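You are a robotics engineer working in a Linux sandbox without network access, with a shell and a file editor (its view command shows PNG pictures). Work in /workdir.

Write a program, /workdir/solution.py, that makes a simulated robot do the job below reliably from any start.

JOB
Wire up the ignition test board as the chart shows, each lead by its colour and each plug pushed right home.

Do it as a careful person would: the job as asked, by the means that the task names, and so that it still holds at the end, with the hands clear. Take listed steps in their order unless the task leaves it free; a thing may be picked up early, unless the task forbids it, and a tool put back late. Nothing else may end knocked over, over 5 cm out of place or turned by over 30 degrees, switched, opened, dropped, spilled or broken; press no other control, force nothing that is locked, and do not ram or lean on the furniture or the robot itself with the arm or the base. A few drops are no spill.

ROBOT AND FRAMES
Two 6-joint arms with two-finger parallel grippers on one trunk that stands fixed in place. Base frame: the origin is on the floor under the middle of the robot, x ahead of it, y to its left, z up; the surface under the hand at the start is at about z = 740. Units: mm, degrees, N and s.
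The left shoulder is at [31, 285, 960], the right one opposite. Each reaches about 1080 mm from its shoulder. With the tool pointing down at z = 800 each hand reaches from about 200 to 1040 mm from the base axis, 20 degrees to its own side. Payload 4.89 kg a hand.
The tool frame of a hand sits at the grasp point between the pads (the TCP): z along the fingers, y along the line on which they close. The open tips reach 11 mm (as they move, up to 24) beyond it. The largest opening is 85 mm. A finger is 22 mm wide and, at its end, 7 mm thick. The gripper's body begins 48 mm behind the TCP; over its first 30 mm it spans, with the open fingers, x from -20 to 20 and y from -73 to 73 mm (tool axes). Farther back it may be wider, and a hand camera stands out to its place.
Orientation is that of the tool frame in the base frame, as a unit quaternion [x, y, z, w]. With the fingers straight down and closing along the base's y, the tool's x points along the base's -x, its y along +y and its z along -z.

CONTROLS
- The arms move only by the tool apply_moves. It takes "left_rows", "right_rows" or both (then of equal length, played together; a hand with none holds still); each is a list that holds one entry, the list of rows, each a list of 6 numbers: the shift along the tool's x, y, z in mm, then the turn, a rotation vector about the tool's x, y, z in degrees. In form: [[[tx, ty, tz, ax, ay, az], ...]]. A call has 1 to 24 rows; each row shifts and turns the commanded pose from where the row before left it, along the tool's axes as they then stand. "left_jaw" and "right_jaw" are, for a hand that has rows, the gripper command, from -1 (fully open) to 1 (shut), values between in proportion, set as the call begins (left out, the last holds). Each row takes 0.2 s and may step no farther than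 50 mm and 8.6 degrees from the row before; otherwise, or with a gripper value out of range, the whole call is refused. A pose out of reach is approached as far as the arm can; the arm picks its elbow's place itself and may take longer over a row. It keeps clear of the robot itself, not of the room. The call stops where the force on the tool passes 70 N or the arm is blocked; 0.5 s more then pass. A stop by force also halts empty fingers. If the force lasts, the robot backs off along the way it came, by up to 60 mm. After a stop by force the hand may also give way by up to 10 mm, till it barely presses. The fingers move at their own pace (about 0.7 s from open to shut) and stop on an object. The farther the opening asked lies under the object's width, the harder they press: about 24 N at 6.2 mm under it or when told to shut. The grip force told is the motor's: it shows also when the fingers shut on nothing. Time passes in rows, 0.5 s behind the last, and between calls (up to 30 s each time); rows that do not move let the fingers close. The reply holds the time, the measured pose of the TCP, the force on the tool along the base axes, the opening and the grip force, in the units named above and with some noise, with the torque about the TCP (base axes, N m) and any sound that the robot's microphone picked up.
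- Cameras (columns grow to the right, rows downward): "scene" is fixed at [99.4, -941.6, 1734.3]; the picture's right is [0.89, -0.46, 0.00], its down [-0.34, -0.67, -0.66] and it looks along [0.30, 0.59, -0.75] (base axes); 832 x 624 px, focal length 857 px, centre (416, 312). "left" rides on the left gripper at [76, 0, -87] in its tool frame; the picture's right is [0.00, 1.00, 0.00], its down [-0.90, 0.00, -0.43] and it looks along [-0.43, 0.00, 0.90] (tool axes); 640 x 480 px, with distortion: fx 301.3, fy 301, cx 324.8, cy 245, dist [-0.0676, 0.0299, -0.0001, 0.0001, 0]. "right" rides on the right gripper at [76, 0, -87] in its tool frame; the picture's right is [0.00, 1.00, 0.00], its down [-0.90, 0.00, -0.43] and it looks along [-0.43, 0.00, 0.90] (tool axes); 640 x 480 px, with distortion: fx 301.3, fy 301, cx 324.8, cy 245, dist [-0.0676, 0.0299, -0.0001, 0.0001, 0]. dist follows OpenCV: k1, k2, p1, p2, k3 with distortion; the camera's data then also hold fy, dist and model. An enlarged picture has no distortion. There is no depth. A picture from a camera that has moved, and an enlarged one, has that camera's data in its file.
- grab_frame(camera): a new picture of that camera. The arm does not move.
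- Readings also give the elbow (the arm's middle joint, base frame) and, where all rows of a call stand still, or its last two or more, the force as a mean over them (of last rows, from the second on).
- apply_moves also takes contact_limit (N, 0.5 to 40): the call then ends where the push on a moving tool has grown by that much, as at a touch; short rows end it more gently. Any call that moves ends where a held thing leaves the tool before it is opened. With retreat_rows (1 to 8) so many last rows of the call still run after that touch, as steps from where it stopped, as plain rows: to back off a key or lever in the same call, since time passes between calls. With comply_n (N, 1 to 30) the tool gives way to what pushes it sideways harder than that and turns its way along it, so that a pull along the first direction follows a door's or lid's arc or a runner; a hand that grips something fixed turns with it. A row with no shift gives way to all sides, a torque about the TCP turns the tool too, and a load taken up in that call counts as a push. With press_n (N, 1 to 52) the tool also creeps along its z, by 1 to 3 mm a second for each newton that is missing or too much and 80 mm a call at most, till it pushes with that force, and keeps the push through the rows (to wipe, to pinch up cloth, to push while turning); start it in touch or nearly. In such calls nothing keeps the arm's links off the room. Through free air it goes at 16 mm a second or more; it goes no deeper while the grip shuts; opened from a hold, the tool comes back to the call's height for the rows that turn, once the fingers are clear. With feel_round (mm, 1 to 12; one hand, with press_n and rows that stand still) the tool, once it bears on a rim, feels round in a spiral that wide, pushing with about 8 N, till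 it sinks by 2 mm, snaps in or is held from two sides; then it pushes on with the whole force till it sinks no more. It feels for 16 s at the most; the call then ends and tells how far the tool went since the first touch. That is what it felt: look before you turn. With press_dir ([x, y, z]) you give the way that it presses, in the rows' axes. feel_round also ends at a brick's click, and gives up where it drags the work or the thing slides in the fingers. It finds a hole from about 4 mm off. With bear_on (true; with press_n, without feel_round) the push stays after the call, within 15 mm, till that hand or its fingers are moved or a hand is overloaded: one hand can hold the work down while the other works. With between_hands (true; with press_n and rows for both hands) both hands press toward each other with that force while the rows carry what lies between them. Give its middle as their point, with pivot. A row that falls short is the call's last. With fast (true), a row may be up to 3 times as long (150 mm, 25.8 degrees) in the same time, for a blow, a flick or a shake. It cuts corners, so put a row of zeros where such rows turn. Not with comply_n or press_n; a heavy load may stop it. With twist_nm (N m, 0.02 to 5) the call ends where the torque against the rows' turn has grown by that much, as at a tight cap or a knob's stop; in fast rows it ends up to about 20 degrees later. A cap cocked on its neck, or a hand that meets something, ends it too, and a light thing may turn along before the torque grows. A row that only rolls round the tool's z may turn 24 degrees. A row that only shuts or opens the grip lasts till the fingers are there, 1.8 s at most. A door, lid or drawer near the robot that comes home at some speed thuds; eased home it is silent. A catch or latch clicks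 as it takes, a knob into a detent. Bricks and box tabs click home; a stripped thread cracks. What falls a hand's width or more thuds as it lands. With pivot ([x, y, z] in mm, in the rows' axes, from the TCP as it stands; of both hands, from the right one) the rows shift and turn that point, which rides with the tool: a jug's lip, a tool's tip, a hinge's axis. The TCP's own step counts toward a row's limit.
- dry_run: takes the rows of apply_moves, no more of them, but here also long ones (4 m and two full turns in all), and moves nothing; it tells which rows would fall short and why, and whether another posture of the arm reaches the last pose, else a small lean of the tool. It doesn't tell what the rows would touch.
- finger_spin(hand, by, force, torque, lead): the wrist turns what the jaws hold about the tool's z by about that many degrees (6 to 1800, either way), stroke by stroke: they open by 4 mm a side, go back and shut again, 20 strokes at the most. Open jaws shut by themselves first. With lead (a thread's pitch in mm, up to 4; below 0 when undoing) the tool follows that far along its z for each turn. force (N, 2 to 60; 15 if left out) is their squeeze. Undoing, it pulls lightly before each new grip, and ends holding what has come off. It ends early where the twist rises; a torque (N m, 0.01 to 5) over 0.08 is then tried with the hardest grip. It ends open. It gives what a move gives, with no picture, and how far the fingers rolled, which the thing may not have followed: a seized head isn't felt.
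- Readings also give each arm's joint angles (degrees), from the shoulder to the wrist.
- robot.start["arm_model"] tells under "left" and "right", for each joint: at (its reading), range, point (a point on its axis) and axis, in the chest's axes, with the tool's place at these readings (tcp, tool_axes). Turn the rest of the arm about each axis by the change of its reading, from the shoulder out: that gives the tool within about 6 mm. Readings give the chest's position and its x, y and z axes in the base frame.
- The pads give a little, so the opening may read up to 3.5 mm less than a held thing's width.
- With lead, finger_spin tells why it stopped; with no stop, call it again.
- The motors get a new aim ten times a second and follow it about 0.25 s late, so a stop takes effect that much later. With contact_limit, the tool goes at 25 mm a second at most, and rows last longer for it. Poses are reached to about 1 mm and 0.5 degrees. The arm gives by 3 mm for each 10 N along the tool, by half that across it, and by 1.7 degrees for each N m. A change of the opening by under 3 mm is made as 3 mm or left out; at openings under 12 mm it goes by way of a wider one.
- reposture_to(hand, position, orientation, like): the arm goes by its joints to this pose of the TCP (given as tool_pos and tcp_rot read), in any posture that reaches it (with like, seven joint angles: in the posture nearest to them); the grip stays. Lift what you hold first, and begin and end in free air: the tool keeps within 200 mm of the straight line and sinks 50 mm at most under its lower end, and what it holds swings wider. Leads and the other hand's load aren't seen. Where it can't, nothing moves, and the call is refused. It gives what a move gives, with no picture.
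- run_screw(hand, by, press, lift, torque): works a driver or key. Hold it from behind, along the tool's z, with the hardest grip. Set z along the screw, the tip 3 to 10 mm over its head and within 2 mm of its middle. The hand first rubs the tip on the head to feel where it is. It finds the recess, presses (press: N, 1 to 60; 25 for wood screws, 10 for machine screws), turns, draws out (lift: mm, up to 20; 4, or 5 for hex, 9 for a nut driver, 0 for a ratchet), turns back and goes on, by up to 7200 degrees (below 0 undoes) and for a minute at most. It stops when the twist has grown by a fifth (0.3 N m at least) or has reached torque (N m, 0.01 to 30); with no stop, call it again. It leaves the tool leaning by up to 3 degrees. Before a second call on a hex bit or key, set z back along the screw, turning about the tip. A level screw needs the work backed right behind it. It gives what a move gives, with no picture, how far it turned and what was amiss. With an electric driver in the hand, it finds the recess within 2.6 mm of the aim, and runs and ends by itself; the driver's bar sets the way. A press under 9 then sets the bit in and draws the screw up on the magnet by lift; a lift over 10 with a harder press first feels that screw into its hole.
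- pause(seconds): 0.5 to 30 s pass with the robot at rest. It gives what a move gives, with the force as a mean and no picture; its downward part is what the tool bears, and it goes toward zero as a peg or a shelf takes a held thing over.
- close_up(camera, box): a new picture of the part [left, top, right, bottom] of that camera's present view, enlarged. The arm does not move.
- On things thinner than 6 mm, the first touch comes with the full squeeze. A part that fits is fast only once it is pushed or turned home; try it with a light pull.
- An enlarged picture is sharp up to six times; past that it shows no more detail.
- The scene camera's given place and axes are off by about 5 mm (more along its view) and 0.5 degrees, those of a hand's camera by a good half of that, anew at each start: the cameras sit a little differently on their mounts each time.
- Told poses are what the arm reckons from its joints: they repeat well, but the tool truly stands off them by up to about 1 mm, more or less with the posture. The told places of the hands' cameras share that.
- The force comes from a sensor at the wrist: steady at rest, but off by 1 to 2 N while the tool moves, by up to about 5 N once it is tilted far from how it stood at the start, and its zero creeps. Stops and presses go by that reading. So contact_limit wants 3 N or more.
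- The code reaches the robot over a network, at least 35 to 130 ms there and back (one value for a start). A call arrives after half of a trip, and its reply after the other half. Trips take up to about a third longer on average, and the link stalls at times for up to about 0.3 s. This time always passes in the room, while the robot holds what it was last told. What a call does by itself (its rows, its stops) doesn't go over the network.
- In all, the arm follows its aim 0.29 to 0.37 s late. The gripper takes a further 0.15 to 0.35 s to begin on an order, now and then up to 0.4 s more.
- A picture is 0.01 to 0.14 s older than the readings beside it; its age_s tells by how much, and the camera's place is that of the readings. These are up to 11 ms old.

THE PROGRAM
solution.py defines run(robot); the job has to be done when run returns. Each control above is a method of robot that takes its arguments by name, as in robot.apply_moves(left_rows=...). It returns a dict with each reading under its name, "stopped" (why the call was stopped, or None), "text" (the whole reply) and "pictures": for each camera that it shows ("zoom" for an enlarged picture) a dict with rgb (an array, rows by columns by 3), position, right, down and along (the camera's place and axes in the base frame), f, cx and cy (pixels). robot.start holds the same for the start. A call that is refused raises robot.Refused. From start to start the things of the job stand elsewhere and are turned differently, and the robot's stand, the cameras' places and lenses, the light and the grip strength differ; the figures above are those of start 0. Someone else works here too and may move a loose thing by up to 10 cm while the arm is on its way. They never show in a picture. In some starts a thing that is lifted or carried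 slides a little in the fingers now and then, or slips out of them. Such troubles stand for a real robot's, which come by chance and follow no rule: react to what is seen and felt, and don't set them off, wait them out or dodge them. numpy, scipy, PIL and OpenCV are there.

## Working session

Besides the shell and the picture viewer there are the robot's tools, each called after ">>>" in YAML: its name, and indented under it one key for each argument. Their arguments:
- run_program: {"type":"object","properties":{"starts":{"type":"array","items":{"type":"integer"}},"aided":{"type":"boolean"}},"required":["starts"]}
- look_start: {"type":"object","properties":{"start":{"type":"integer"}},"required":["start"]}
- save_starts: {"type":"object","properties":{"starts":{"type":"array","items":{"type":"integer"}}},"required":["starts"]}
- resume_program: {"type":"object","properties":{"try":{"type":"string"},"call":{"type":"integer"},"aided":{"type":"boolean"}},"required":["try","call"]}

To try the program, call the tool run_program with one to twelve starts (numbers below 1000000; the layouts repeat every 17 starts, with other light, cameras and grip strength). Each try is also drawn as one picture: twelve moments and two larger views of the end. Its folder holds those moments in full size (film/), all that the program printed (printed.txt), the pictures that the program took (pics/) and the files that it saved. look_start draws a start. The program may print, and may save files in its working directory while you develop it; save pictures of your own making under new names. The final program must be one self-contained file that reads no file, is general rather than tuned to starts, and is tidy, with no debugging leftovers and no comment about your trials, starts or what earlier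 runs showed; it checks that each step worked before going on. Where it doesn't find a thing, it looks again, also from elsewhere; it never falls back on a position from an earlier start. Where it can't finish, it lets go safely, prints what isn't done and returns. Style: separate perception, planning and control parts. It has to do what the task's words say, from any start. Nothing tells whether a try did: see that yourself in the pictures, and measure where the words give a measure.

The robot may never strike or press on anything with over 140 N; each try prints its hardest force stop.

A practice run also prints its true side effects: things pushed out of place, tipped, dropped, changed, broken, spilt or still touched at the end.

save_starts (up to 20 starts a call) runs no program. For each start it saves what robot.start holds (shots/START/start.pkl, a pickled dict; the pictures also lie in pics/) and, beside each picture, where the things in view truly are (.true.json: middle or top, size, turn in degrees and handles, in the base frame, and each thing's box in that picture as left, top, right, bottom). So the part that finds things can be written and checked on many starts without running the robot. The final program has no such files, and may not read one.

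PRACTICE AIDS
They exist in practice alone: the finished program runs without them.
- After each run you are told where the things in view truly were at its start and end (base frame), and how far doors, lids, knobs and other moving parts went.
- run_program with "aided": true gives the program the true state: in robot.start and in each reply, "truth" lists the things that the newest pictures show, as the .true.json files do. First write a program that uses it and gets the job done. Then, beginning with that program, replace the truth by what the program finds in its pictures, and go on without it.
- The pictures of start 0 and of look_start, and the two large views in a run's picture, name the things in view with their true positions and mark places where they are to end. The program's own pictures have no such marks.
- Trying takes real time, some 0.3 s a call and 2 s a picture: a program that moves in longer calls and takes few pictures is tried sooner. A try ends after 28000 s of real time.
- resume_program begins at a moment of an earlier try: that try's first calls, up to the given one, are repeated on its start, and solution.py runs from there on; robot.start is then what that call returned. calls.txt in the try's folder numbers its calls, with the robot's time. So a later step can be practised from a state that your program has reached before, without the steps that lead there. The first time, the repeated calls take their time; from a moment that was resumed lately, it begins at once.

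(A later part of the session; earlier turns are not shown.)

```bash
cd /workdir; ls; wc -l src/*; cat src/a_head.py src/b_view.py src/c_board.py
```

```text
dev
pics
runs
shots
solution.py
src
start0
   74 src/a_head.py
  142 src/b_view.py
  126 src/c_board.py
  261 src/d_leads.py
  211 src/e_motion.py
  165 src/f_plans.py
  133 src/g_control.py
  408 src/h_job.py
 1520 total
"""Wire up the ignition test board as its chart shows.

Each plug is taken off the bench with a leaning hand, turned upright, lined up over its socket with
both hand cameras and pushed in until it snaps.  Units: mm, degrees, N.
"""
from collections import Counter
from dataclasses import dataclass, replace
from functools import cache, cached_property

import cv2
import numpy as np
from scipy import ndimage
from scipy.optimize import least_squares
from scipy.spatial.transform import Rotation

# ======================================================================================
# The job and its parts
# ======================================================================================

# The sockets as labelled, with their distance along the row from its left end.
SOCKETS = {
    "COIL IN": 0.0, "CDI COIL": 85.0, "CDI KEY": 125.0, "CDI PULSE": 165.0, "SWITCH OFF": 240.0,
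    "STATOR PULSE": 330.0, "STATOR CHARGE": 370.0, "REGULATOR AC": 460.0, "REGULATOR DC": 500.0,
    "BATTERY PLUS": 605.0,
}
# The rows of the chart.
WIRING = {
    "yellow": ("CDI COIL", "COIL IN"),
    "black": ("CDI KEY", "SWITCH OFF"),
    "blue": ("STATOR PULSE", "CDI PULSE"),
    "green": ("STATOR CHARGE", "REGULATOR AC"),
    "red": ("REGULATOR DC", "BATTERY PLUS"),
}
BENCH_Z = 740.0
SOCKET_Z = BENCH_Z + 44.0
HOLE_R = 2.6

# A plug along its own axis, measured from the middle of the barrel towards the pin.
BARREL_R, BARREL_END, PIN_R, PIN_TIP, CONE_END = 6.0, 12.0, 2.0, 24.0, -22.0
WIRE_R, WIRE_LENGTH = 1.6, 275.0
HOME_DEPTH = 11.0   # how far the pin's tip is under the socket's face when the plug is home

# The gripper in its tool frame.
PAD_TIP, PAD_HALF_WIDTH = 23.7, 11.0
HANDS = ("left", "right")
UP = np.array([0.0, 0.0, 1.0])


def other(hand):
    return "right" if hand == "left" else "left"


def unit(v):
    v = np.asarray(v, float)
    return v / np.maximum(np.linalg.norm(v, axis=-1, keepdims=True), 1e-9)


def heading(yaw):
    return np.array([np.cos(np.radians(yaw)), np.sin(np.radians(yaw)), 0.0])


def yaw_of(v):
    return float(np.degrees(np.arctan2(v[1], v[0])))


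def wrap(angle):
    return (angle + 180.0) % 360.0 - 180.0


def ramp(x, low, high):
    """0 at low, 1 at high, straight between."""
    return np.clip((x - low) / (high - low), 0.0, 1.0)


# ======================================================================================
# Perception: pictures and cameras
# ======================================================================================

@dataclass
class Mount:
    """What is learnt about one hand camera: its error in its own axes, and its white."""
    shift: np.ndarray
    turn: np.ndarray
    white: np.ndarray


def colour_classes(rgb):
    """Soft masks of the leads' colours and of brass in a white-balanced picture."""
    rgb = cv2.GaussianBlur(rgb.astype(np.float32), (0, 0), 0.7)
    logs = np.log(rgb + 8)
    red, blue = logs[..., 0] - logs[..., 1], logs[..., 2] - logs[..., 1]
    grey = rgb.mean(2)
    light = np.log((grey + 8) / (np.percentile(grey[::4, ::4], 60) + 8))
    golden = ramp(red, -0.15, -0.02) * ramp(red, 0.45, 0.32)
    return {
        "yellow": ramp(-blue, 0.42, 0.8) * golden,
        "brass": ramp(-blue, 0.24, 0.5) * golden,
        "red": ramp(red, 0.33, 0.7) * ramp(blue, -0.42, -0.27),
        "green": ramp(-red, 0.0, 0.38) * ramp(-blue, -0.05, 0.12),
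        "blue": ramp(blue - red, 0.1, 0.6) * ramp(blue, 0.1, 0.28),
        "black": (ramp(blue - red - 0.22 * np.maximum(light, -0.8), -0.19, 0.02) * ramp(light, 0.35, 0.05)
                  * ramp(np.hypot(red, blue - 0.03), 0.36, 0.22)),
    }


class View:
    """One picture with its camera model."""

    def __init__(self, picture, hand, mount):
        self.hand, self.mount = hand, mount
        self.rgb = np.asarray(picture["rgb"], np.float32)
        self.size = np.array(self.rgb.shape[1::-1])
        self.focal = np.array([picture["f"], picture.get("fy", picture["f"])], float)
        self.centre = np.array([picture["cx"], picture["cy"]], float)
        self.k1, self.k2 = np.asarray(picture.get("dist", (0.0, 0.0)), float)[:2]
        self.told_position = np.array(picture["position"], float)
        axes = np.column_stack([picture[k] for k in ("right", "down", "along")])
        self.told_axes = Rotation.from_matrix(axes).as_matrix()
        self.use_mount(mount.shift, mount.turn)
        self.hidden = np.zeros(self.rgb.shape[:2], np.uint8)
        self.maps = {}
        self.survey = False

    def use_mount(self, shift, turn):
        self.position = self.told_position + self.told_axes @ shift
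        self.axes = self.told_axes @ Rotation.from_rotvec(turn, degrees=True).as_matrix()

    def project(self, points):
        q = (np.asarray(points, float) - self.position) @ self.axes
        n = q[..., :2] / np.maximum(q[..., 2:], 1e-3)
        r2 = np.minimum((n * n).sum(-1, keepdims=True), 4.0)
        return n * (1 + self.k1 * r2 + self.k2 * r2 * r2) * self.focal + self.centre

    def rays(self, pixels):
        bent = (np.asarray(pixels, float) - self.centre) / self.focal
        n = bent
        for _ in range(8):
            r2 = (n * n).sum(-1, keepdims=True)
            n = bent / (1 + self.k1 * r2 + self.k2 * r2 * r2)
        return unit(np.concatenate([n, np.ones_like(n[..., :1])], -1) @ self.axes.T)

    def on_level(self, pixels, z):
        rays = self.rays(pixels)
        return self.position + rays * (z - self.position[2]) / np.minimum(rays[..., 2:], -1e-3)

    def shows(self, pixels, margin=1.0):
        return np.all((pixels >= margin) & (pixels <= self.size - 1 - margin), axis=-1)

    def pixels_per_mm(self, point):
        return self.focal[0] / max((point - self.position) @ self.axes[:, 2], 1.0)

    def offset_to(self, point, pixel):
        """The shift of the camera that would make the point appear at that pixel."""
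        ray, sight = self.rays(pixel), point - self.position
        return sight - (sight @ ray) * ray

    def hide(self, balls):
        """Disregard what the picture shows where these balls (x, y, z, radius) are."""
        for ball in balls:
            if (ball[:3] - self.position) @ self.axes[:, 2] > 1.5 * ball[3]:
                middle = tuple(int(round(x)) for x in self.project(ball[:3]))
                cv2.circle(self.hidden, middle, int(ball[3] * self.pixels_per_mm(ball[:3])), 1, -1)
        self.maps = {}

    def likeness(self, colour, blur, place):
        """For each pixel, how much it looks like that lead, and how much like a brass pin (0 to 1).

        The blur is in mm at the distance of the place."""
        level = max(round(4 * np.log2(blur * self.pixels_per_mm(place))), -4)
        if not self.maps:
            self.maps["sharp"] = colour_classes(self.rgb / self.mount.white)
        if (colour, level) not in self.maps:
            sharp = self.maps["sharp"]
            pair = np.dstack([sharp[colour], sharp["brass"]]).astype(np.float32)
            pair = cv2.GaussianBlur(pair, (0, 0), 2 ** (min(level, 20) / 4))
            pair[self.hidden > 0] = np.nan
            self.maps[colour, level] = pair
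        return self.maps[colour, level]

    def patches(self, colour, size):
        """How much each pixel stands out as the middle of a patch or line of that colour and width."""
        if (colour, "patches", size) not in self.maps:
            place = self.on_level(self.size * [0.5, 0.35], BENCH_Z)
            inner, outer = (self.likeness(colour, share * size, place)[..., 0] for share in (0.25, 0.9))
            self.maps[colour, "patches", size] = inner - outer
        return self.maps[colour, "patches", size]

    def sample(self, image, points):
        """The image's values at points in the room, NaN outside the picture."""
        pixels = self.project(points).astype(np.float32)
        flat = pixels.reshape(-1, 2)
        padded = np.resize(flat, (-(-len(flat) // 1024), 1024, 2))
        values = cv2.remap(image, padded, None, cv2.INTER_LINEAR,
                           borderMode=cv2.BORDER_CONSTANT, borderValue=(np.nan,) * 4)
        return values.reshape((-1,) + image.shape[2:])[:len(flat)].reshape(pixels.shape[:-1] + image.shape[2:])


def level_grid(centre, half_x, half_y, step):
    """Points of a level rectangle round a centre; rows run along x, columns along y."""
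    xs, ys = np.arange(-half_x, half_x + step / 2, step), np.arange(-half_y, half_y + step / 2, step)
    gx, gy = np.meshgrid(xs, ys, indexing="ij")
    return np.stack([gx, gy, np.zeros_like(gx)], -1) + centre


def peaks(score, floor, window):
    """Index pairs of the local maxima above a floor, the highest first."""
    found = np.argwhere((score >= ndimage.maximum_filter(score, window)) & (score > floor))
    return found[np.argsort(-score[tuple(found.T)])]


def known_mean(values, least=1):
    """The mean over the first axis of what isn't NaN, as if at least so many were known."""
    values = np.array(values)
    return np.nan_to_num(values).sum(0) / np.maximum(np.isfinite(values).sum(0), least)


# ======================================================================================
# Perception: the board
# ======================================================================================

@dataclass
class Board:
    """The row of sockets: where the first one is, and the yaw of the way from front to back."""
    origin: np.ndarray
    yaw: float

    @cached_property
    def axes(self):
        """Columns: along the row, from front to back, up."""
        return np.column_stack([heading(self.yaw - 90), heading(self.yaw), UP])

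    def place(self, along, back, z):
        return np.r_[(self.origin + self.axes @ [along, back, 0])[:2], z]

    def socket(self, name):
        return self.place(SOCKETS[name], 0, self.origin[2])

    def local(self, points):
        return (points - self.origin) @ self.axes


def spot_holes(view):
    """Places at socket height that look like a small dark hole in a bright face."""
    grid = level_grid(np.r_[view.position[:2], SOCKET_Z], 380, 450, 1.0)
    grey = np.nan_to_num(view.sample(view.rgb.mean(2), grid))
    smooth = cv2.GaussianBlur(grey, (0, 0), 1.0)
    round_about = [np.roll(smooth, (round(r * np.cos(a)), round(r * np.sin(a))), (0, 1))
                   for r in (6, 8.5) for a in np.arange(12) * np.pi / 6]
    darkest = np.min(round_about, 0)
    score = (darkest - smooth) / (darkest + 15) * (darkest > 0.9 * np.median(grey[grey > 0]))
    return np.array([grid[i, j] for i, j in peaks(score, 0.15, 7)[:40]]).reshape(-1, 3)


def match_board(spots):
    """The board whose sockets best match the spots, or None."""
    offsets = np.array(list(SOCKETS.values()))
    gaps = offsets[None] - offsets[:, None]
    best, best_score = None, 5.0
    for a in spots:
        for b in spots:
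            length = np.linalg.norm(b - a)
            if length < 70 or b[1] >= a[1]:
                continue
            along = (b - a) / length
            for first in np.nonzero(np.abs(gaps - length) < 4 + 0.03 * length)[0]:
                origin = a - offsets[first] * along
                misses = np.linalg.norm(origin + offsets[:, None, None] * along - spots, axis=2).min(1)
                score = np.exp(-(misses / 9) ** 2).sum()
                if score > best_score:
                    best, best_score = Board(origin, yaw_of(along) + 90), score
    return best


def find_hole(view, guess, reach):
    """The pixel of the hole's middle, if a clean hole shows within reach of the guess."""
    step = 0.25
    grid = level_grid(guess, reach + 8, reach + 8, step)
    grey = view.sample(view.rgb.mean(2), grid)
    if np.isnan(grey).mean() > 0.3:
        return None
    grey = np.nan_to_num(grey)
    blur = max(0.6, 0.8 / view.pixels_per_mm(guess))
    smooth = cv2.GaussianBlur(grey, (0, 0), blur / step)
    ring = HOLE_R + 1.6 + 1.5 * blur
    round_about = np.array([np.roll(smooth, (round(ring / step * np.cos(a)), round(ring / step * np.sin(a))), (0, 1))
                            for a in np.arange(16) * np.pi / 8])
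    inside = cv2.GaussianBlur(grey, (0, 0), 1.4 / step)
    score = (round_about.min(0) - inside) / (round_about.max(0) + 15)
    score[np.linalg.norm(grid - guess, axis=2) > reach] = 0
    index = np.unravel_index(np.argmax(score), score.shape)
    if score[index] < 0.1:
        return None
    middle = grid[index]
    for _ in range(3):
        offset = (grid - middle)[..., :2]
        radius = np.linalg.norm(offset, axis=2)
        rim = (radius > ring - 0.6) & (radius < ring + 0.6)
        terms = np.dstack([offset, np.ones_like(radius)])
        face = terms @ np.linalg.lstsq(terms[rim], grey[rim], rcond=None)[0]
        weight = ramp(1 - grey / np.maximum(face, 1), 0.08, 0.3) * (radius < ring - 0.3)
        if weight.sum() * step ** 2 < 6:
            return None
        middle = (grid * weight[..., None]).sum((0, 1)) / weight.sum()
    return view.project(middle)


def calibrate(views, board, mounts, reach):
    """Fit the board's place and the hand cameras' mounts to the holes in the views.

    Returns the board and the number of holes that agree with the fit for each hand."""
    seen = [(view, name, pixel) for view in views for name in SOCKETS
            for pixel in [find_hole(view, board.socket(name), reach)] if pixel is not None]

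    def unpack(x):
        for view in views:
            own = x[4:10] if view.hand == "left" else x[10:16]
            view.use_mount(own[:3], own[3:])
        return Board(x[:3].copy(), x[3])

    def misses(x):
        fitted = unpack(x)
        return np.array([(view.project(fitted.socket(name)) - pixel) / view.pixels_per_mm(fitted.socket(name))
                         for view, name, pixel in seen]).reshape(-1, 2)

    spread = np.tile([4.0, 4.0, 8.0, 0.6, 0.6, 0.6], 2)
    start = np.concatenate([board.origin, [board.yaw]] + [np.r_[mounts[h].shift, mounts[h].turn] for h in HANDS])
    x = least_squares(lambda x: np.r_[misses(x).ravel() / 0.5, x[4:] / spread, (x[2] - SOCKET_Z) / 0.5],
                      start, loss="soft_l1").x
    good = np.linalg.norm(misses(x), axis=1) < 1.5
    board = unpack(x)
    counts = {}
    for hand, own in zip(HANDS, (x[4:10], x[10:16])):
        mounts[hand].shift, mounts[hand].turn = own[:3], own[3:]
        faces = [view.sample(view.rgb, board.socket(name) + 8 * board.axes[:, 0] * [[1], [-1]])
                 for (view, name, _), ok in zip(seen, good) if ok and view.hand == hand]
        counts[hand] = len(faces)
        if faces:
            faces = np.concatenate(faces)
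            mounts[hand].white = np.nanmedian(faces / faces[:, 1:2], axis=0)
    return board, counts
```

```bash
cd /workdir; cat src/d_leads.py
```

```text
# ======================================================================================
# Perception: plugs and wires
# ======================================================================================

PLUG_SEEN = 0.24   # the least score of a real plug
WIRE_STEP = 5.0


@dataclass(frozen=True)
class Plug:
    """The middle of a plug's barrel and the way its pin points."""
    colour: str
    centre: np.ndarray
    axis: np.ndarray
    score: float = 1.0

    def point(self, along):
        return self.centre + along * self.axis

    @property
    def tilt(self):
        """How far the pin points under the level."""
        return float(np.degrees(np.arcsin(np.clip(-self.axis[2], -1, 1))))

    def into_frame(self, origin, axes):
        return replace(self, centre=(self.centre - origin) @ axes, axis=self.axis @ axes)

    def out_of_frame(self, origin, axes):
        return replace(self, centre=origin + axes @ self.centre, axis=axes @ self.axis)


@dataclass(frozen=True)
class End:
    """A loose end of a lead: its plug, points of the wire from there on, and whether another lead lies on it."""
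    plug: Plug
    wire: np.ndarray
    covered: bool = False

    @property
    def balls(self):
        plug = [np.r_[self.plug.point(along), radius] for along, radius in
                ((-17, 3.5), (-8, BARREL_R), (0, BARREL_R), (8, BARREL_R), (16, PIN_R), (22, PIN_R))]
        return np.vstack([plug, np.column_stack([self.wire, np.full(len(self.wire), WIRE_R)])])


def seated_plug(colour, socket, proud=0.0):
    return Plug(colour, socket + (PIN_TIP - HOME_DEPTH + proud) * UP, -UP)


# A plug's outline.  Each row: place along the axis, place across it, the radius of the rim it lies on
# (0 on a side), the outward direction along and across, the class (0 lead, 1 brass) and a weight.
OUTLINE = np.array([(along, side * across, rim, out_along, side * out_across, kind, weight) for side in (-1, 1)
                    for along, across, rim, out_along, out_across, kind, weight in
                    [(t, BARREL_R, 0, 0, 1, 0, 1.0) for t in (-10, -6, -2, 2, 6, 10)]
                    + [(BARREL_END, w, BARREL_R, 1, 0, 0, 1.2) for w in (3.4, 4.6)]
                    + [(-BARREL_END, 5.0, BARREL_R, -1, 0, 0, 0.7), (-16, 3.4, 0, 0, 1, 0, 0.6), (-20, 2.6, 0, 0, 1, 0, 0.6)]
                    + [(t, PIN_R, 0, 0, 1, 1, 1.2) for t in (15.5, 18, 20, 22)]
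                    + [(PIN_TIP, 0.5, 0, 1, 0, 1, 0.8)]])
# Points on the axis.  Each row: place along it, the class, and the weight for or against that class.
SPINE = np.array([(-8, 0, 1), (0, 0, 1), (8, 0, 1), (-17, 0, 1), (-25, 0, 0.7), (18, 1, 1), (21.5, 1, 1),
                  (21, 0, -1), (28, 0, -1), (31, 0, -1)], float)


def plug_scores(views, colour, centres, axes, width, pin_shows=True):
    """How well each plug pose fits the views, about 0.5 at best; width is the edge's softness in mm."""
    outline, spine = (rows if pin_shows else rows[rows[:, 0] <= BARREL_END] for rows in (OUTLINE, SPINE))
    along, across, rim, out_along, out_across, kind, weight = outline.T
    brass_is_lead = (colour == "yellow") & (spine[:, 0] == 21)
    signed = np.r_[weight, spine[:, 2] * (1 - 0.7 * brass_is_lead) * 0.4 * width]
    total, weights = np.zeros(len(centres)), np.zeros(len(centres))
    for view in views:
        if not view.shows(view.project(centres[0]), -60):
            continue
        likeness = view.likeness(colour, 0.6 * width, centres[0])
        sight = unit(centres - view.position)
        side = unit(np.cross(axes, sight))
        away, onward = np.cross(side, axes), np.cross(sight, side)
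        bulge = -np.sign((sight * axes).sum(1))[:, None] * out_along * np.sqrt(np.maximum(rim ** 2 - across ** 2, 0))
        edge = (centres[:, None] + along[:, None] * axes[:, None] + across[:, None] * side[:, None]
                + bulge[..., None] * away[:, None])
        outward = width * (out_along[:, None] * onward[:, None] + out_across[:, None] * side[:, None])
        contrast = view.sample(likeness, edge - outward) - view.sample(likeness, edge + outward)
        middle = view.sample(likeness, centres[:, None] + spine[:, :1] * axes[:, None])
        values = np.hstack([contrast[:, np.arange(len(kind)), kind.astype(int)],
                            middle[:, np.arange(len(spine)), spine[:, 1].astype(int)]])
        total += np.nan_to_num(values) @ signed
        weights += np.isfinite(values) @ np.abs(signed)
    return total / np.maximum(weights, 0.7 * weight.sum())


def best_plug(views, colour, centres, axes, width, prior):
    """The best of all pairings of a centre with an axis."""
    centres, axes = np.repeat(centres, len(axes), 0), np.tile(axes, (len(centres), 1))
    merit = plug_scores(views, colour, centres, axes, width) - prior(centres, axes)
    best = np.argmax(merit)
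    return Plug(colour, centres[best], axes[best], float(merit[best]))


def refine_plug(views, plug, stages, prior):
    """Search round a plug pose; each stage gives the edge width, and the spread in place and direction."""
    rng = np.random.default_rng(0)
    mean = np.r_[plug.centre, plug.axis]
    for width, reach, swing in stages:
        spread = np.diag([reach ** 2] * 3 + [np.radians(swing) ** 2] * 3)
        for _ in range(6):
            trials = rng.multivariate_normal(mean, spread, 200)
            trials[0] = mean
            centres, axes = trials[:, :3], unit(trials[:, 3:])
            merit = plug_scores(views, plug.colour, centres, axes, width) - prior(centres, axes)
            best = np.hstack([centres, axes])[np.argsort(-merit)[:20]]
            spread = (best - mean).T @ (best - mean) / len(best) + 1e-8 * np.eye(6)
            mean = best.mean(0)
    centre, axis = mean[:3], unit(mean[3:])
    return Plug(plug.colour, centre, axis, float(plug_scores(views, plug.colour, centre[None], axis[None], 1.2)[0]))


def lowest_point(centres, axes):
    rim = centres[..., 2] - BARREL_END * np.abs(axes[..., 2]) - BARREL_R * np.sqrt(1 - np.minimum(axes[..., 2] ** 2, 1))
    return np.minimum(rim, centres[..., 2] + (PIN_TIP - 1.5) * axes[..., 2] - 1.5)


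def resting_prior(centres, axes):
    """A loose plug is never under the bench top, and mostly lies flat on it."""
    above = lowest_point(centres, axes) - BENCH_Z
    return 0.03 * np.maximum(-above, 0) + 0.04 * np.tanh(np.maximum(above, 0) / 8) + 0.03 * np.tanh(np.abs(axes[:, 2]) / 0.4)


def barrel_spots(views, colour, room):
    """Places where the views agree on a patch of the colour as big as a barrel, the clearest first."""
    heights = BENCH_Z + np.arange(BARREL_R, 110, 2.0)
    spots = []
    for view in views:
        for pixel in peaks(np.nan_to_num(view.patches(colour, 2 * BARREL_R)), 0.18, 13)[:25, ::-1]:
            places = view.on_level(np.tile(pixel, (len(heights), 1)), heights[:, None])
            clarity = known_mean([v.sample(v.patches(colour, 2 * BARREL_R), places) for v in views], min(len(views), 1.5))
            clarity = (clarity - 0.03 * np.tanh((heights - heights[0]) / 8)) * room.may_hold_loose_plug(places)
            spots.append((clarity.max(), places[np.argmax(clarity)]))
    kept = []
    for clarity, place in sorted(spots, key=lambda spot: -spot[0]):
        if clarity > 0.12 and all(np.linalg.norm(place - k) > 14 for k in kept):
            kept.append(place)
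    return kept[:7]


def find_plugs(views, colour, room):
    """The loose plugs of a colour in the views, the surest first."""
    directions = np.array([np.cos(tilt) * heading(yaw) - np.sin(tilt) * UP
                           for tilt in np.radians([0, 25, 55]) for yaw in range(0, 360, 15)])
    seeds = [best_plug(views, colour, level_grid(spot, 3, 3, 3).reshape(-1, 3), directions, 2.4,
                       lambda centres, axes: 0.5 * resting_prior(centres, axes))
             for spot in barrel_spots(views, colour, room)]
    fits = [refine_plug(views, replace(seed, axis=seed.axis * [way, way, 1]), [(2.0, 2.5, 9), (1.2, 1.2, 5)], resting_prior)
            for seed in sorted(seeds, key=lambda p: -p.score)[:4] if seed.score > 0.17 for way in (1, -1)]
    plugs = []
    for plug in sorted(fits, key=lambda p: -p.score):
        if (plug.score > PLUG_SEEN and room.may_hold_loose_plug(plug.centre[None])[0]
                and all(np.linalg.norm(plug.centre - p.centre) > 20 for p in plugs)):
            plugs.append(plug)
    return plugs


def track_plug(view, plug, reach, swing):
    """Where a close view from above shows a loose plug that may have slid or swung a little."""
    def prior(centres, axes):
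        return (0.01 * np.abs(centres[:, 2] - plug.centre[2]) + 0.3 * np.abs(axes[:, 2] - plug.axis[2])
                + 0.002 * np.linalg.norm(centres - plug.centre, axis=1))

    axes = Rotation.from_euler("z", np.linspace(-swing, swing, 11), degrees=True).apply(plug.axis)
    rough = best_plug([view], plug.colour, level_grid(plug.centre, reach, reach, 2).reshape(-1, 3), axes, 2.0, prior)
    return refine_plug([view], rough, [(1.4, 1.2, 5), (0.7, 0.5, 2)], prior)


def fit_held_plug(views, plug, closing, reach, swing):
    """Where the views show a plug that may have slid or turned between pads that close along closing."""
    def prior(centres, axes):
        shift = centres - plug.centre
        return (0.008 * (shift @ closing) ** 2 + 10 * (axes @ closing) ** 2
                + 0.003 * np.linalg.norm(shift, axis=1) + 0.05 * np.linalg.norm(axes - plug.axis, axis=1))

    plane = np.array([plug.axis, np.cross(closing, plug.axis), closing])
    centres = plug.centre + level_grid(np.zeros(3), reach, reach, 1.0).reshape(-1, 3) @ plane
    axes = Rotation.from_rotvec(np.outer(np.arange(-swing, swing + 1, 4), closing), degrees=True).apply(plug.axis)
    rough = best_plug(views, plug.colour, centres, axes, 1.4, prior)
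    return refine_plug(views, rough, [(1.0, 0.8, 3), (0.5, 0.4, 1.5)], prior)


def standing_height(views, colour, socket):
    """How far a plug stands proud of its socket, or None if none of that colour is seen in it."""
    heights = np.arange(-2, HOME_DEPTH + 1, 0.25)
    offsets = level_grid(np.zeros(3), 1.5, 1.5, 0.75).reshape(-1, 3)
    centres = (seated_plug(colour, socket).centre + heights[:, None, None] * UP + offsets).reshape(-1, 3)
    scores = plug_scores(views, colour, centres, np.tile(-UP, (len(centres), 1)), 0.8, pin_shows=False)
    scores = (scores.reshape(len(heights), -1) - 0.03 * (offsets ** 2).sum(1)).max(1)
    return float(heights[np.argmax(scores)]) if scores.max() > PLUG_SEEN else None


def trace_wire(views, plug, length):
    """Points of the wire from a plug onwards, as far as the views bear it out (a beam search)."""
    ring = np.arange(10) * np.pi / 5
    bends = np.vstack([[0, 0]] + [size * np.column_stack([np.cos(ring), np.sin(ring)]) for size in (0.1, 0.26)])
    starts = level_grid(plug.point(CONE_END), 1, 1, 1).reshape(-1, 1, 3)
    paths, ways, gains = starts, np.tile(-plug.axis, (len(starts), 1)), np.zeros((len(starts), 1))
    merit = np.zeros(len(starts))
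    for _ in range(int(length / WIRE_STEP)):
        side = unit(np.cross(ways, [0.02, 0.01, 1]))
        turned = unit(ways[:, None] + bends[:, :1] * side[:, None] + bends[:, 1:] * np.cross(side, ways)[:, None])
        points = paths[:, -1:] + WIRE_STEP * turned
        points[..., 2] = np.maximum(points[..., 2], BENCH_Z + WIRE_R)
        turned = unit(points - paths[:, -1:])
        gain = known_mean([np.minimum(v.sample(v.patches(plug.colour, 2 * WIRE_R), points), 0.3) for v in views],
                          min(len(views), 1.5))
        total = (merit[:, None] + gain - 0.9 * ((turned - ways[:, None]) ** 2).sum(2)
                 - 0.015 * np.tanh((points[..., 2] - BENCH_Z - WIRE_R) / 5)).ravel()
        order = np.argsort(-total)[:1500]
        cells = np.round(np.hstack([points.reshape(-1, 3) / [1.2, 1.2, 2], turned.reshape(-1, 3) / 0.15])[order])
        keep = order[np.sort(np.unique(cells, axis=0, return_index=True)[1])[:200]]
        parent = keep // len(bends)
        paths = np.concatenate([paths[parent], points.reshape(-1, 1, 3)[keep]], 1)
        gains = np.hstack([gains[parent], gain.reshape(-1, 1)[keep]])
        ways, merit = turned.reshape(-1, 3)[keep], total[keep]
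    return paths[0, :np.argmax(np.cumsum(gains[0] - 0.07)) + 1]


def find_lead(views, colour, room):
    """The lead's loose ends.  A doubtful plug counts only if a wire of its colour leaves it."""
    wanted = len(room.empty_sockets(colour))
    ends = []
    for plug in find_plugs(views, colour, room):
        if len(ends) < wanted:
            wire = trace_wire(views, plug, 150 if wanted == 2 else 200)
            if len(wire) * WIRE_STEP > 45 or plug.score > 1.6 * PLUG_SEEN:
                ends.append(End(plug, wire))
    return ends


def is_covered(views, end, others):
    """Whether the wire of this end takes on another lead's colour where the two cross."""
    def shade(view, wire):
        values = view.sample(view.rgb, wire)
        values = values[np.isfinite(values[:, 0])]
        return np.median(values, axis=0) if len(values) > 3 else np.full(3, np.nan)

    if len(end.wire) < 4:
        return False
    points = np.linspace(end.wire[:-1], end.wire[1:], 5, endpoint=False, axis=1).reshape(-1, 3)
    leeway = np.outer([-1, -0.5, 0, 0.5, 1], [1, 1, 0])[:, None] * unit(np.cross(np.gradient(points, axis=0), UP))
    for cover in others:
        gaps = np.linalg.norm(points[:, None] - cover.balls[:, :3], axis=2) - cover.balls[:, 3]
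        near = gaps.min(1) < 6
        changes = []
        for view in views if near.any() else []:
            own = shade(view, end.wire)
            towards = shade(view, cover.wire) - own
            change = (view.sample(view.rgb, (points + leeway)[:, near]) - own) @ towards / (towards @ towards + 1)
            if np.isfinite(change).all():
                changes.append(change.min(0).max())
        if changes and np.median(changes) > 0.6:
            return True
    return False
```

```bash
cd /workdir; cat src/e_motion.py src/f_plans.py
```

```text
# ======================================================================================
# Planning: poses, arms and clearance
# ======================================================================================

CAMERA_PLACE = np.array([76.0, 0.0, -87.0])
CAMERA_CLEAR_VIEW = unit([-0.21, 0.0, 0.98])   # the middle of what the fingers leave free
TRAVEL_Z = BENCH_Z + 230


@dataclass(frozen=True)
class Pose:
    """A tool pose with a level closing line.

    At yaw 0 the camera is on the robot's side; a positive pitch swings the fingers forward."""
    position: np.ndarray
    yaw: float = 0.0
    pitch: float = 0.0

    @property
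    def axes(self):
        forward, sin, cos = heading(self.yaw), np.sin(np.radians(self.pitch)), np.cos(np.radians(self.pitch))
        return np.column_stack([-cos * forward - sin * UP, heading(self.yaw + 90), sin * forward - cos * UP])

    def moved(self, shift):
        return replace(self, position=self.position + shift)

    def at_height(self, z):
        return replace(self, position=np.r_[self.position[:2], z])


def pose_with(tool_point, place, yaw, pitch):
    """The pose that puts a point given in the tool frame at a place in the room."""
    return Pose(place - Pose(place, yaw, pitch).axes @ tool_point, yaw, pitch)


def pose_looking_at(target, distance, yaw, pitch):
    return pose_with(CAMERA_PLACE + distance * CAMERA_CLEAR_VIEW, target, yaw, pitch)


def interpolate(start, waypoints, step, turn):
    """Evenly spaced poses from start through the waypoints."""
    poses = []
    for goal in waypoints:
        shift, yaw, pitch = goal.position - start.position, goal.yaw - start.yaw, goal.pitch - start.pitch
        count = int(np.ceil(max(np.linalg.norm(shift) / step, np.hypot(yaw, pitch) / turn, 1) - 1e-6))
        poses += [Pose(start.position + t * shift, start.yaw + t * yaw, start.pitch + t * pitch)
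                  for t in np.arange(1, count + 1) / count]
        start = goal
    return poses


class ArmModel:
    """Forward and inverse kinematics from the robot's own description of an arm."""

    def __init__(self, model, chest):
        self.moving = [i for i, axis in enumerate(model["axis"]) if np.any(axis)]
        self.rest = np.array(model["at"])[self.moving]
        self.limits = np.array(model["range"])[self.moving]
        self.points = np.array(model["point"])[self.moving] + chest
        self.joint_axes = unit(np.array(model["axis"])[self.moving])
        self.tcp, self.tool = np.array(model["tcp"]) + chest, np.array(model["tool_axes"]).T

    def forward(self, joints):
        """The TCP, the tool's axes, and a point and the direction of each joint's axis."""
        turns = Rotation.from_rotvec(self.joint_axes * (joints - self.rest)[:, None], degrees=True).as_matrix()
        rotation, shift, points, axes = np.eye(3), np.zeros(3), [], []
        for point, axis, turn in zip(self.points, self.joint_axes, turns):
            points.append(rotation @ point + shift)
            axes.append(rotation @ axis)
            rotation = rotation @ turn
            shift = points[-1] - rotation @ point
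        return rotation @ self.tcp + shift, rotation @ self.tool, np.array(points), np.array(axes)

    def inverse(self, pose, joints):
        """Joint angles close to the given ones that reach the pose well within their range, or None."""
        start, goal_axes = joints, pose.axes
        for _ in range(8):
            tcp, tool, points, axes = self.forward(joints)
            error = np.r_[(pose.position - tcp) / 300, 0.5 * np.cross(tool.T, goal_axes.T).sum(0)]
            if np.linalg.norm(error) < 5e-3:
                within = np.all((joints > self.limits[:, 0] + 3) & (joints < self.limits[:, 1] - 3))
                smooth = np.abs(joints - start).max() < 30 and joints[2] > 20 and abs(joints[4]) % 180 > 12
                return joints if within and smooth and abs(joints[4]) < 168 else None
            jacobian = np.vstack([np.cross(axes, tcp - points).T / 300, axes.T])
            joints = joints + np.degrees(np.linalg.solve(jacobian.T @ jacobian + 1e-4 * np.eye(6), jacobian.T @ error))
        return None

    def balls(self, joints):
        """Balls (x, y, z, radius) that cover the forearm and the wrist."""
        tcp, tool, points, _ = self.forward(joints)
        forearm = [np.r_[p, 60] for p in np.linspace(points[2], points[3], 6)]
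        return np.array(forearm + [np.r_[points[4], 62], np.r_[tcp - 242 * tool[:, 2], 60]])


@cache
def finger_balls(opening):
    """Balls that cover the two fingers and their links, in the tool frame."""
    inner = opening / 2
    tip = PAD_TIP - 13 * (opening / 85) ** 2.2
    one = [(x, inner + 4, tip - 4, 4) for x in (-7, 0, 7)]
    one += [(x, inner + 7, tip - back, 7) for x in (-4.5, 4.5) for back in (12, 21, 30)]
    one += [(x, inner + out, tip - back, 9) for x in (-5, 5) for out, back in ((17, 35), (24, 40), (33, 49))]
    one += [(0, 0.5 * inner + 42, -44, 11), (0, 0.2 * inner + 54, -66, 12)]
    one += [(x, 0.5 * inner + 18, -38, 12) for x in (-8, 8)]
    one = np.array(one, float)
    return np.vstack([one, one * [1, -1, 1, 1]])


HAND_BALLS = np.array([(0, -22, -66, 24), (0, 22, -66, 24), (0, 0, -105, 40), (0, 0, -145, 44), (0, 0, -190, 46),
                       (45, 0, -112, 20), (80, 0, -100, 27)], float)


def placed(balls, pose):
    return np.column_stack([balls[:, :3] @ pose.axes.T + pose.position, balls[:, 3]])


# The board's plate, its socket blocks and its parts: from and to along the row, front to back, and top.
BOARD_BOXES = np.array([
    (-58, 678, -36, 104, -31), (-20, 20, -27, 13, 0), (65, 185, -27, 13, 0), (220, 260, -27, 13, 0),
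    (310, 390, -27, 13, 0), (440, 520, -27, 13, 0), (585, 625, -27, 13, 0),
    (-36, 36, 18, 80, 0), (80, 170, 13, 74, -4), (222, 258, 18, 56, 8), (310, 390, 13, 92, -6),
    (450, 510, 13, 72, -2), (558, 652, 15, 72, 30)], float)
CHART_FOOT, CHART_LEAN = 100.0, np.radians(25)   # nothing is moved behind this slope


class Room:
    """What the arms must keep clear of."""

    def __init__(self):
        self.board = None
        self.plugged = {}   # socket name: colour

    def empty_sockets(self, colour):
        return [name for name in WIRING[colour] if name not in self.plugged]

    def may_hold_loose_plug(self, points):
        """Whether each point is on or before the board, outside its parts and no plugged socket."""
        u, v, _ = self.board.local(points).T
        free = self.clearance(np.column_stack([points, np.zeros(len(points))])) > 1
        return free & (u > -330) & (u < 930) & (v > -330) & (points[:, 2] < BENCH_Z + 110)

    def clearance(self, balls):
        """The gap from each ball to the board, its plugs and the chart."""
        if self.board is None:
            return balls[:, 2] - balls[:, 3] - (BENCH_Z + 150)
        u, v, z = self.board.local(balls[:, :3]).T
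        boxes = np.vstack([BOARD_BOXES] + [(SOCKETS[s] - 6, SOCKETS[s] + 6, -6, 6, 45) for s in self.plugged]).T[..., None]
        outside = np.array([np.maximum(boxes[0] - u, u - boxes[1]), np.maximum(boxes[2] - v, v - boxes[3]), z - boxes[4]])
        to_boxes = np.linalg.norm(np.maximum(outside, 0), axis=0) + np.minimum(outside.max(0), 0)
        to_chart = (CHART_FOOT - v) * np.cos(CHART_LEAN) + (balls[:, 2] - BENCH_Z) * np.sin(CHART_LEAN)
        return np.minimum(to_boxes.min(0), to_chart) - balls[:, 3]

    def hand_gap(self, pose, opening):
        """The hand's least gap to the board, the chart and (but for the fingers) the bench."""
        hand, fingers = placed(HAND_BALLS, pose), placed(finger_balls(opening), pose)
        gaps = self.clearance(np.vstack([hand + [0, 0, 0, 5], fingers]))
        return min(gaps.min(), (hand[:, 2] - hand[:, 3]).min() - BENCH_Z - 5)


def gap_between(balls, others):
    if not len(others):
        return np.inf
    return (np.linalg.norm(balls[:, None, :3] - others[:, :3], axis=2) - balls[:, 3:] - others[:, 3]).min()


@dataclass(frozen=True)
class ArmState:
    hand: str
    pose: Pose
    joints: np.ndarray
    opening: float


class Router:
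    """Finds ways for one arm that keep it clear of the room and of the other arm."""

    def __init__(self, models, room):
        self.models, self.room = models, room

    def body(self, state):
        return np.vstack([self.models[state.hand].balls(state.joints), placed(HAND_BALLS, state.pose),
                          placed(finger_balls(state.opening), state.pose)])

    def follow(self, state, waypoints, obstacle=(), margin=0.0):
        """The arm's state at the end of the waypoints, or None if the way isn't open."""
        model = self.models[state.hand]
        for pose in interpolate(state.pose, waypoints, 30, 12):
            state = replace(state, pose=pose, joints=model.inverse(pose, state.joints))
            if state.joints is None or self.room.hand_gap(pose, state.opening) < margin:
                return None
            arm = model.balls(state.joints)
            if min(self.room.clearance(arm).min(), (arm[:, 2] - arm[:, 3]).min() - BENCH_Z) < 8:
                return None
            if gap_between(self.body(state), obstacle) < 15:
                return None
        return state

    def route(self, state, goal, obstacle=()):
        """Waypoints to the goal that pass over the leads' arches, and the state there; or None."""
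        start = state.pose
        for z, by_middle in ((TRAVEL_Z, False), (TRAVEL_Z + 70, False), (TRAVEL_Z + 30, True)):
            way = [start.at_height(max(start.position[2], z)), goal.at_height(max(goal.position[2], z)), goal]
            if by_middle:
                middle = (way[0].position + way[1].position) / 2
                way.insert(1, Pose(np.r_[430, middle[1:]], (start.yaw + goal.yaw) / 2, 0))
            reached = self.follow(state, way, obstacle)
            if reached is not None:
                return way, reached
        return None


# ======================================================================================
# Planning: grasps, and which plug goes next
# ======================================================================================

LEANS = (45, 52, 38)      # how far the hand leans back over the wire as it takes a plug, the best first
GRASP_OPENING = 26
HOVER = 60                # the height over a grasp from which the hand takes its first close look
TRAIL = 200               # how far from its plugged end a lead's other plug comes to lie, at most
BLOCKED = 10.0            # the cost of what can't be done


def parking_pose(hand):
    return Pose(np.array([380.0, 520.0 if hand == "left" else -520.0, 1030.0]))


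def survey_poses(target):
    """Three poses that look down on a place from the corners of a triangle."""
    over = pose_looking_at(target, 320, 0, -10)
    return [over.moved([0, 75, 0]), pose_looking_at(target, 330, 0, 10), over.moved([0, -75, 0])]


def grasp_pose(plug, lean):
    """The pads' low corner goes just past the barrel's axis, so that they bear on its rear half."""
    under = unit(plug.axis[2] * plug.axis - UP)
    slope = np.tan(np.radians(lean))
    corner = plug.point(-6.5 + 2.5 * (slope - 1 / slope)) + (BARREL_R - 1) * under
    return pose_with([-PAD_HALF_WIDTH, 0, PAD_TIP], corner, yaw_of(-plug.axis), plug.tilt - lean)


def upright_pose(held, tip_place, yaw):
    """The pose that stands a held plug (given in the tool frame) upright with its tip at a place."""
    return pose_with(held.point(PIN_TIP), tip_place, yaw, float(np.degrees(np.arctan2(held.axis[0], held.axis[2]))))


def carry_way(board, pose, held, socket):
    """From a grasp, low over the bench, to just over the socket; the plug is turned upright on the way."""
    centre = held.out_of_frame(pose.position, pose.axes).centre
    rise = max(30, BENCH_Z + (60 if board.local(centre)[1] < -60 else 115) - centre[2])
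    before = upright_pose(held, socket - 55 * board.axes[:, 1] + 22 * UP, board.yaw)
    halfway = (centre + socket - 55 * board.axes[:, 1]) / 2
    halfway[2] = max(centre[2] + rise, SOCKET_Z + 46)
    turned = pose_with(held.centre, halfway, 0.7 * pose.yaw + 0.3 * before.yaw, 0.4 * before.pitch)
    return [pose.moved(rise * UP), turned, before, upright_pose(held, socket + 18 * UP, board.yaw)]


def watch_poses(room, hand, socket):
    """Poses from which a hand's camera sees a socket from its own side, past the plugs that are in."""
    side = 1 if hand == "left" else -1
    for bearing, elevation in ((20, 35), (30, 35), (8, 35), (35, 45), (-15, 30), (0, 50)):
        pose = pose_looking_at(socket + 12 * UP, 300, room.board.yaw - side * (90 + bearing), 78 - elevation)
        sight = socket - np.outer(np.arange(16, 150, 4), pose.axes @ CAMERA_CLEAR_VIEW)
        if room.clearance(np.column_stack([sight, np.full(len(sight), BARREL_R + 1)])).min() > 0:
            yield pose


@dataclass(frozen=True)
class Transfer:
    """Taking a plug to a socket."""
    plug: Plug
    socket: str
    cost: float


@dataclass(frozen=True)
class Shift:
    """Pinching a lead with an upright hand and laying its plug elsewhere."""
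    colour: str
    pinch: Pose
    opening: float
    way: list
    cost: float


class Strategy:
    """Weighs the ways to go on with one lead.  A cost under 1 means that no trouble is expected."""

    def __init__(self, room, colour, ends, clutter):
        self.room, self.board, self.colour, self.ends, self.clutter = room, room.board, colour, ends, clutter
        self.sockets = room.empty_sockets(colour)

    def leans(self, plug):
        return (lean for lean in LEANS if self.room.hand_gap(grasp_pose(plug, lean), GRASP_OPENING) > 1.5)

    def crowding(self, pose, opening):
        """The gap from the closing fingers to the other leads."""
        return min(gap_between(placed(finger_balls(width), pose), self.clutter) for width in (opening, opening - 10))

    def grasp_cost(self, plug):
        lean = next(self.leans(plug), None)
        if lean is None:
            return BLOCKED
        return 1.6 * ramp(self.crowding(grasp_pose(plug, lean), GRASP_OPENING), 2.5, 0)

    def trailing_cost(self, first, second, socket):
        """How badly the second plug will lie once the first is in the socket."""
        place = self.board.socket(socket)
        out = (second.centre - place) * [1, 1, 0]
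        distance = np.linalg.norm(out)
        rest = np.r_[(place + out * min(1, TRAIL / distance))[:2], BENCH_Z + BARREL_R]
        along, back, _ = self.board.local(rest) - self.board.local(place)
        wire_side = -np.sign(first.axis @ self.board.axes[:, 0])
        past_hand = np.degrees(np.arctan2(wire_side * along, -back))
        return (1.2 * ramp(back, -125, -85) + 0.9 * ramp(past_hand, 25, -5) + 0.9 * ramp(distance, 175, 110)
                + 0.3 * ramp(gap_between(np.r_[rest, BARREL_R][None], self.clutter), 25, 5) + 0.001 * distance)

    def transfers(self, plugs=None):
        """All ways to plug in one of the loose ends, the best first."""
        plugs = plugs or [end.plug for end in self.ends]
        options = []
        for plug, second in zip(plugs, plugs[::-1]):
            cost = self.grasp_cost(plug)
            options += [Transfer(plug, name, cost + (self.trailing_cost(plug, second, name) if second is not plug else 0))
                        for name in self.sockets]
        return sorted(options, key=lambda option: option.cost)

    def resting_places(self, end):
        """Better places on the bench for this end's plug, with what the next transfer would then cost."""
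        partner = next((e.plug for e in self.ends if e is not end), None)
        plugged = [name for name in WIRING[self.colour] if name not in self.sockets]
        anchor = self.board.socket(plugged[0]) if plugged else partner.centre if partner else end.wire[-1]
        here = self.board.local(end.plug.centre)[0]
        for along in np.arange(here - 150, here + 151, 30):
            for back in np.arange(-110, -231, -24):
                place = self.board.place(along, back, BENCH_Z + BARREL_R)
                out = (place - anchor) * [1, 1, 0]
                distance, moved = np.linalg.norm(out), np.linalg.norm(place - end.plug.centre)
                if moved < 30 or not (TRAIL - 40 < distance < TRAIL + 5 if plugged else 230 < distance < 390):
                    continue
                plugs = [Plug(self.colour, place, unit(out))]
                if partner:
                    plugs.append(replace(partner, centre=partner.centre + max(distance - 305, 0) * unit(out)))
                crowded = ramp(gap_between(np.r_[place, BARREL_R][None], self.clutter), 35, 10)
                yield plugs[0], self.transfers(plugs)[0].cost + 0.6 * crowded + 0.002 * moved + 0.3 * ramp(back, -150, -110)

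    def pinches(self, end):
        """Upright grips on the plug or its wire: the pose, the opening, and how far along the wire it is."""
        handles = [(end.plug.centre, end.plug.axis, BARREL_R, 0.0)]
        handles += [(end.wire[i], unit(end.wire[i + 2] - end.wire[i - 2]), WIRE_R, i * WIRE_STEP - CONE_END)
                    for i in range(2, min(len(end.wire) - 2, 26))]
        for point, tangent, radius, distance in handles:
            opening = round(2 * radius + 13)
            tips = np.r_[point[:2], max(point[2] - radius - 6, BENCH_Z)]
            pose = pose_with([0, 0, PAD_TIP], tips, yaw_of(tangent), 0)
            if abs(tangent[2]) < 0.85 and self.room.hand_gap(pose, opening) > 2 and self.crowding(pose, opening) > 0.5:
                yield pose, opening, distance

    def shifts(self):
        """Ways to lay one of the ends where the next transfer is easier, the best first."""
        options = []
        for end in self.ends:
            places = sorted(self.resting_places(end), key=lambda place: place[1])[:5]
            for pinch, opening, distance in list(self.pinches(end))[:8:2]:
                for goal, cost in places:
                    swing = wrap(yaw_of(goal.axis) - yaw_of(end.plug.axis))
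                    arm = Rotation.from_euler("z", swing, degrees=True).apply(pinch.position - end.plug.centre)
                    on_board = self.board.local(end.plug.centre)[1] > -45
                    z = max(pinch.position[2] + 30, SOCKET_Z + PAD_TIP + 40 + distance if on_board else 0)
                    for yaw in (wrap(pinch.yaw), wrap(pinch.yaw + 180)):
                        start, down = replace(pinch, yaw=yaw), Pose(goal.centre + arm, yaw + swing)
                        down = down.at_height(max(down.position[2], BENCH_Z + PAD_TIP) + 2)
                        options.append(Shift(self.colour, start, opening, [start.at_height(z), down.at_height(z), down],
                                             cost + 0.003 * distance + 0.002 * abs(swing) + 0.0005 * abs(yaw)))
        return sorted(options, key=lambda option: option.cost)
```

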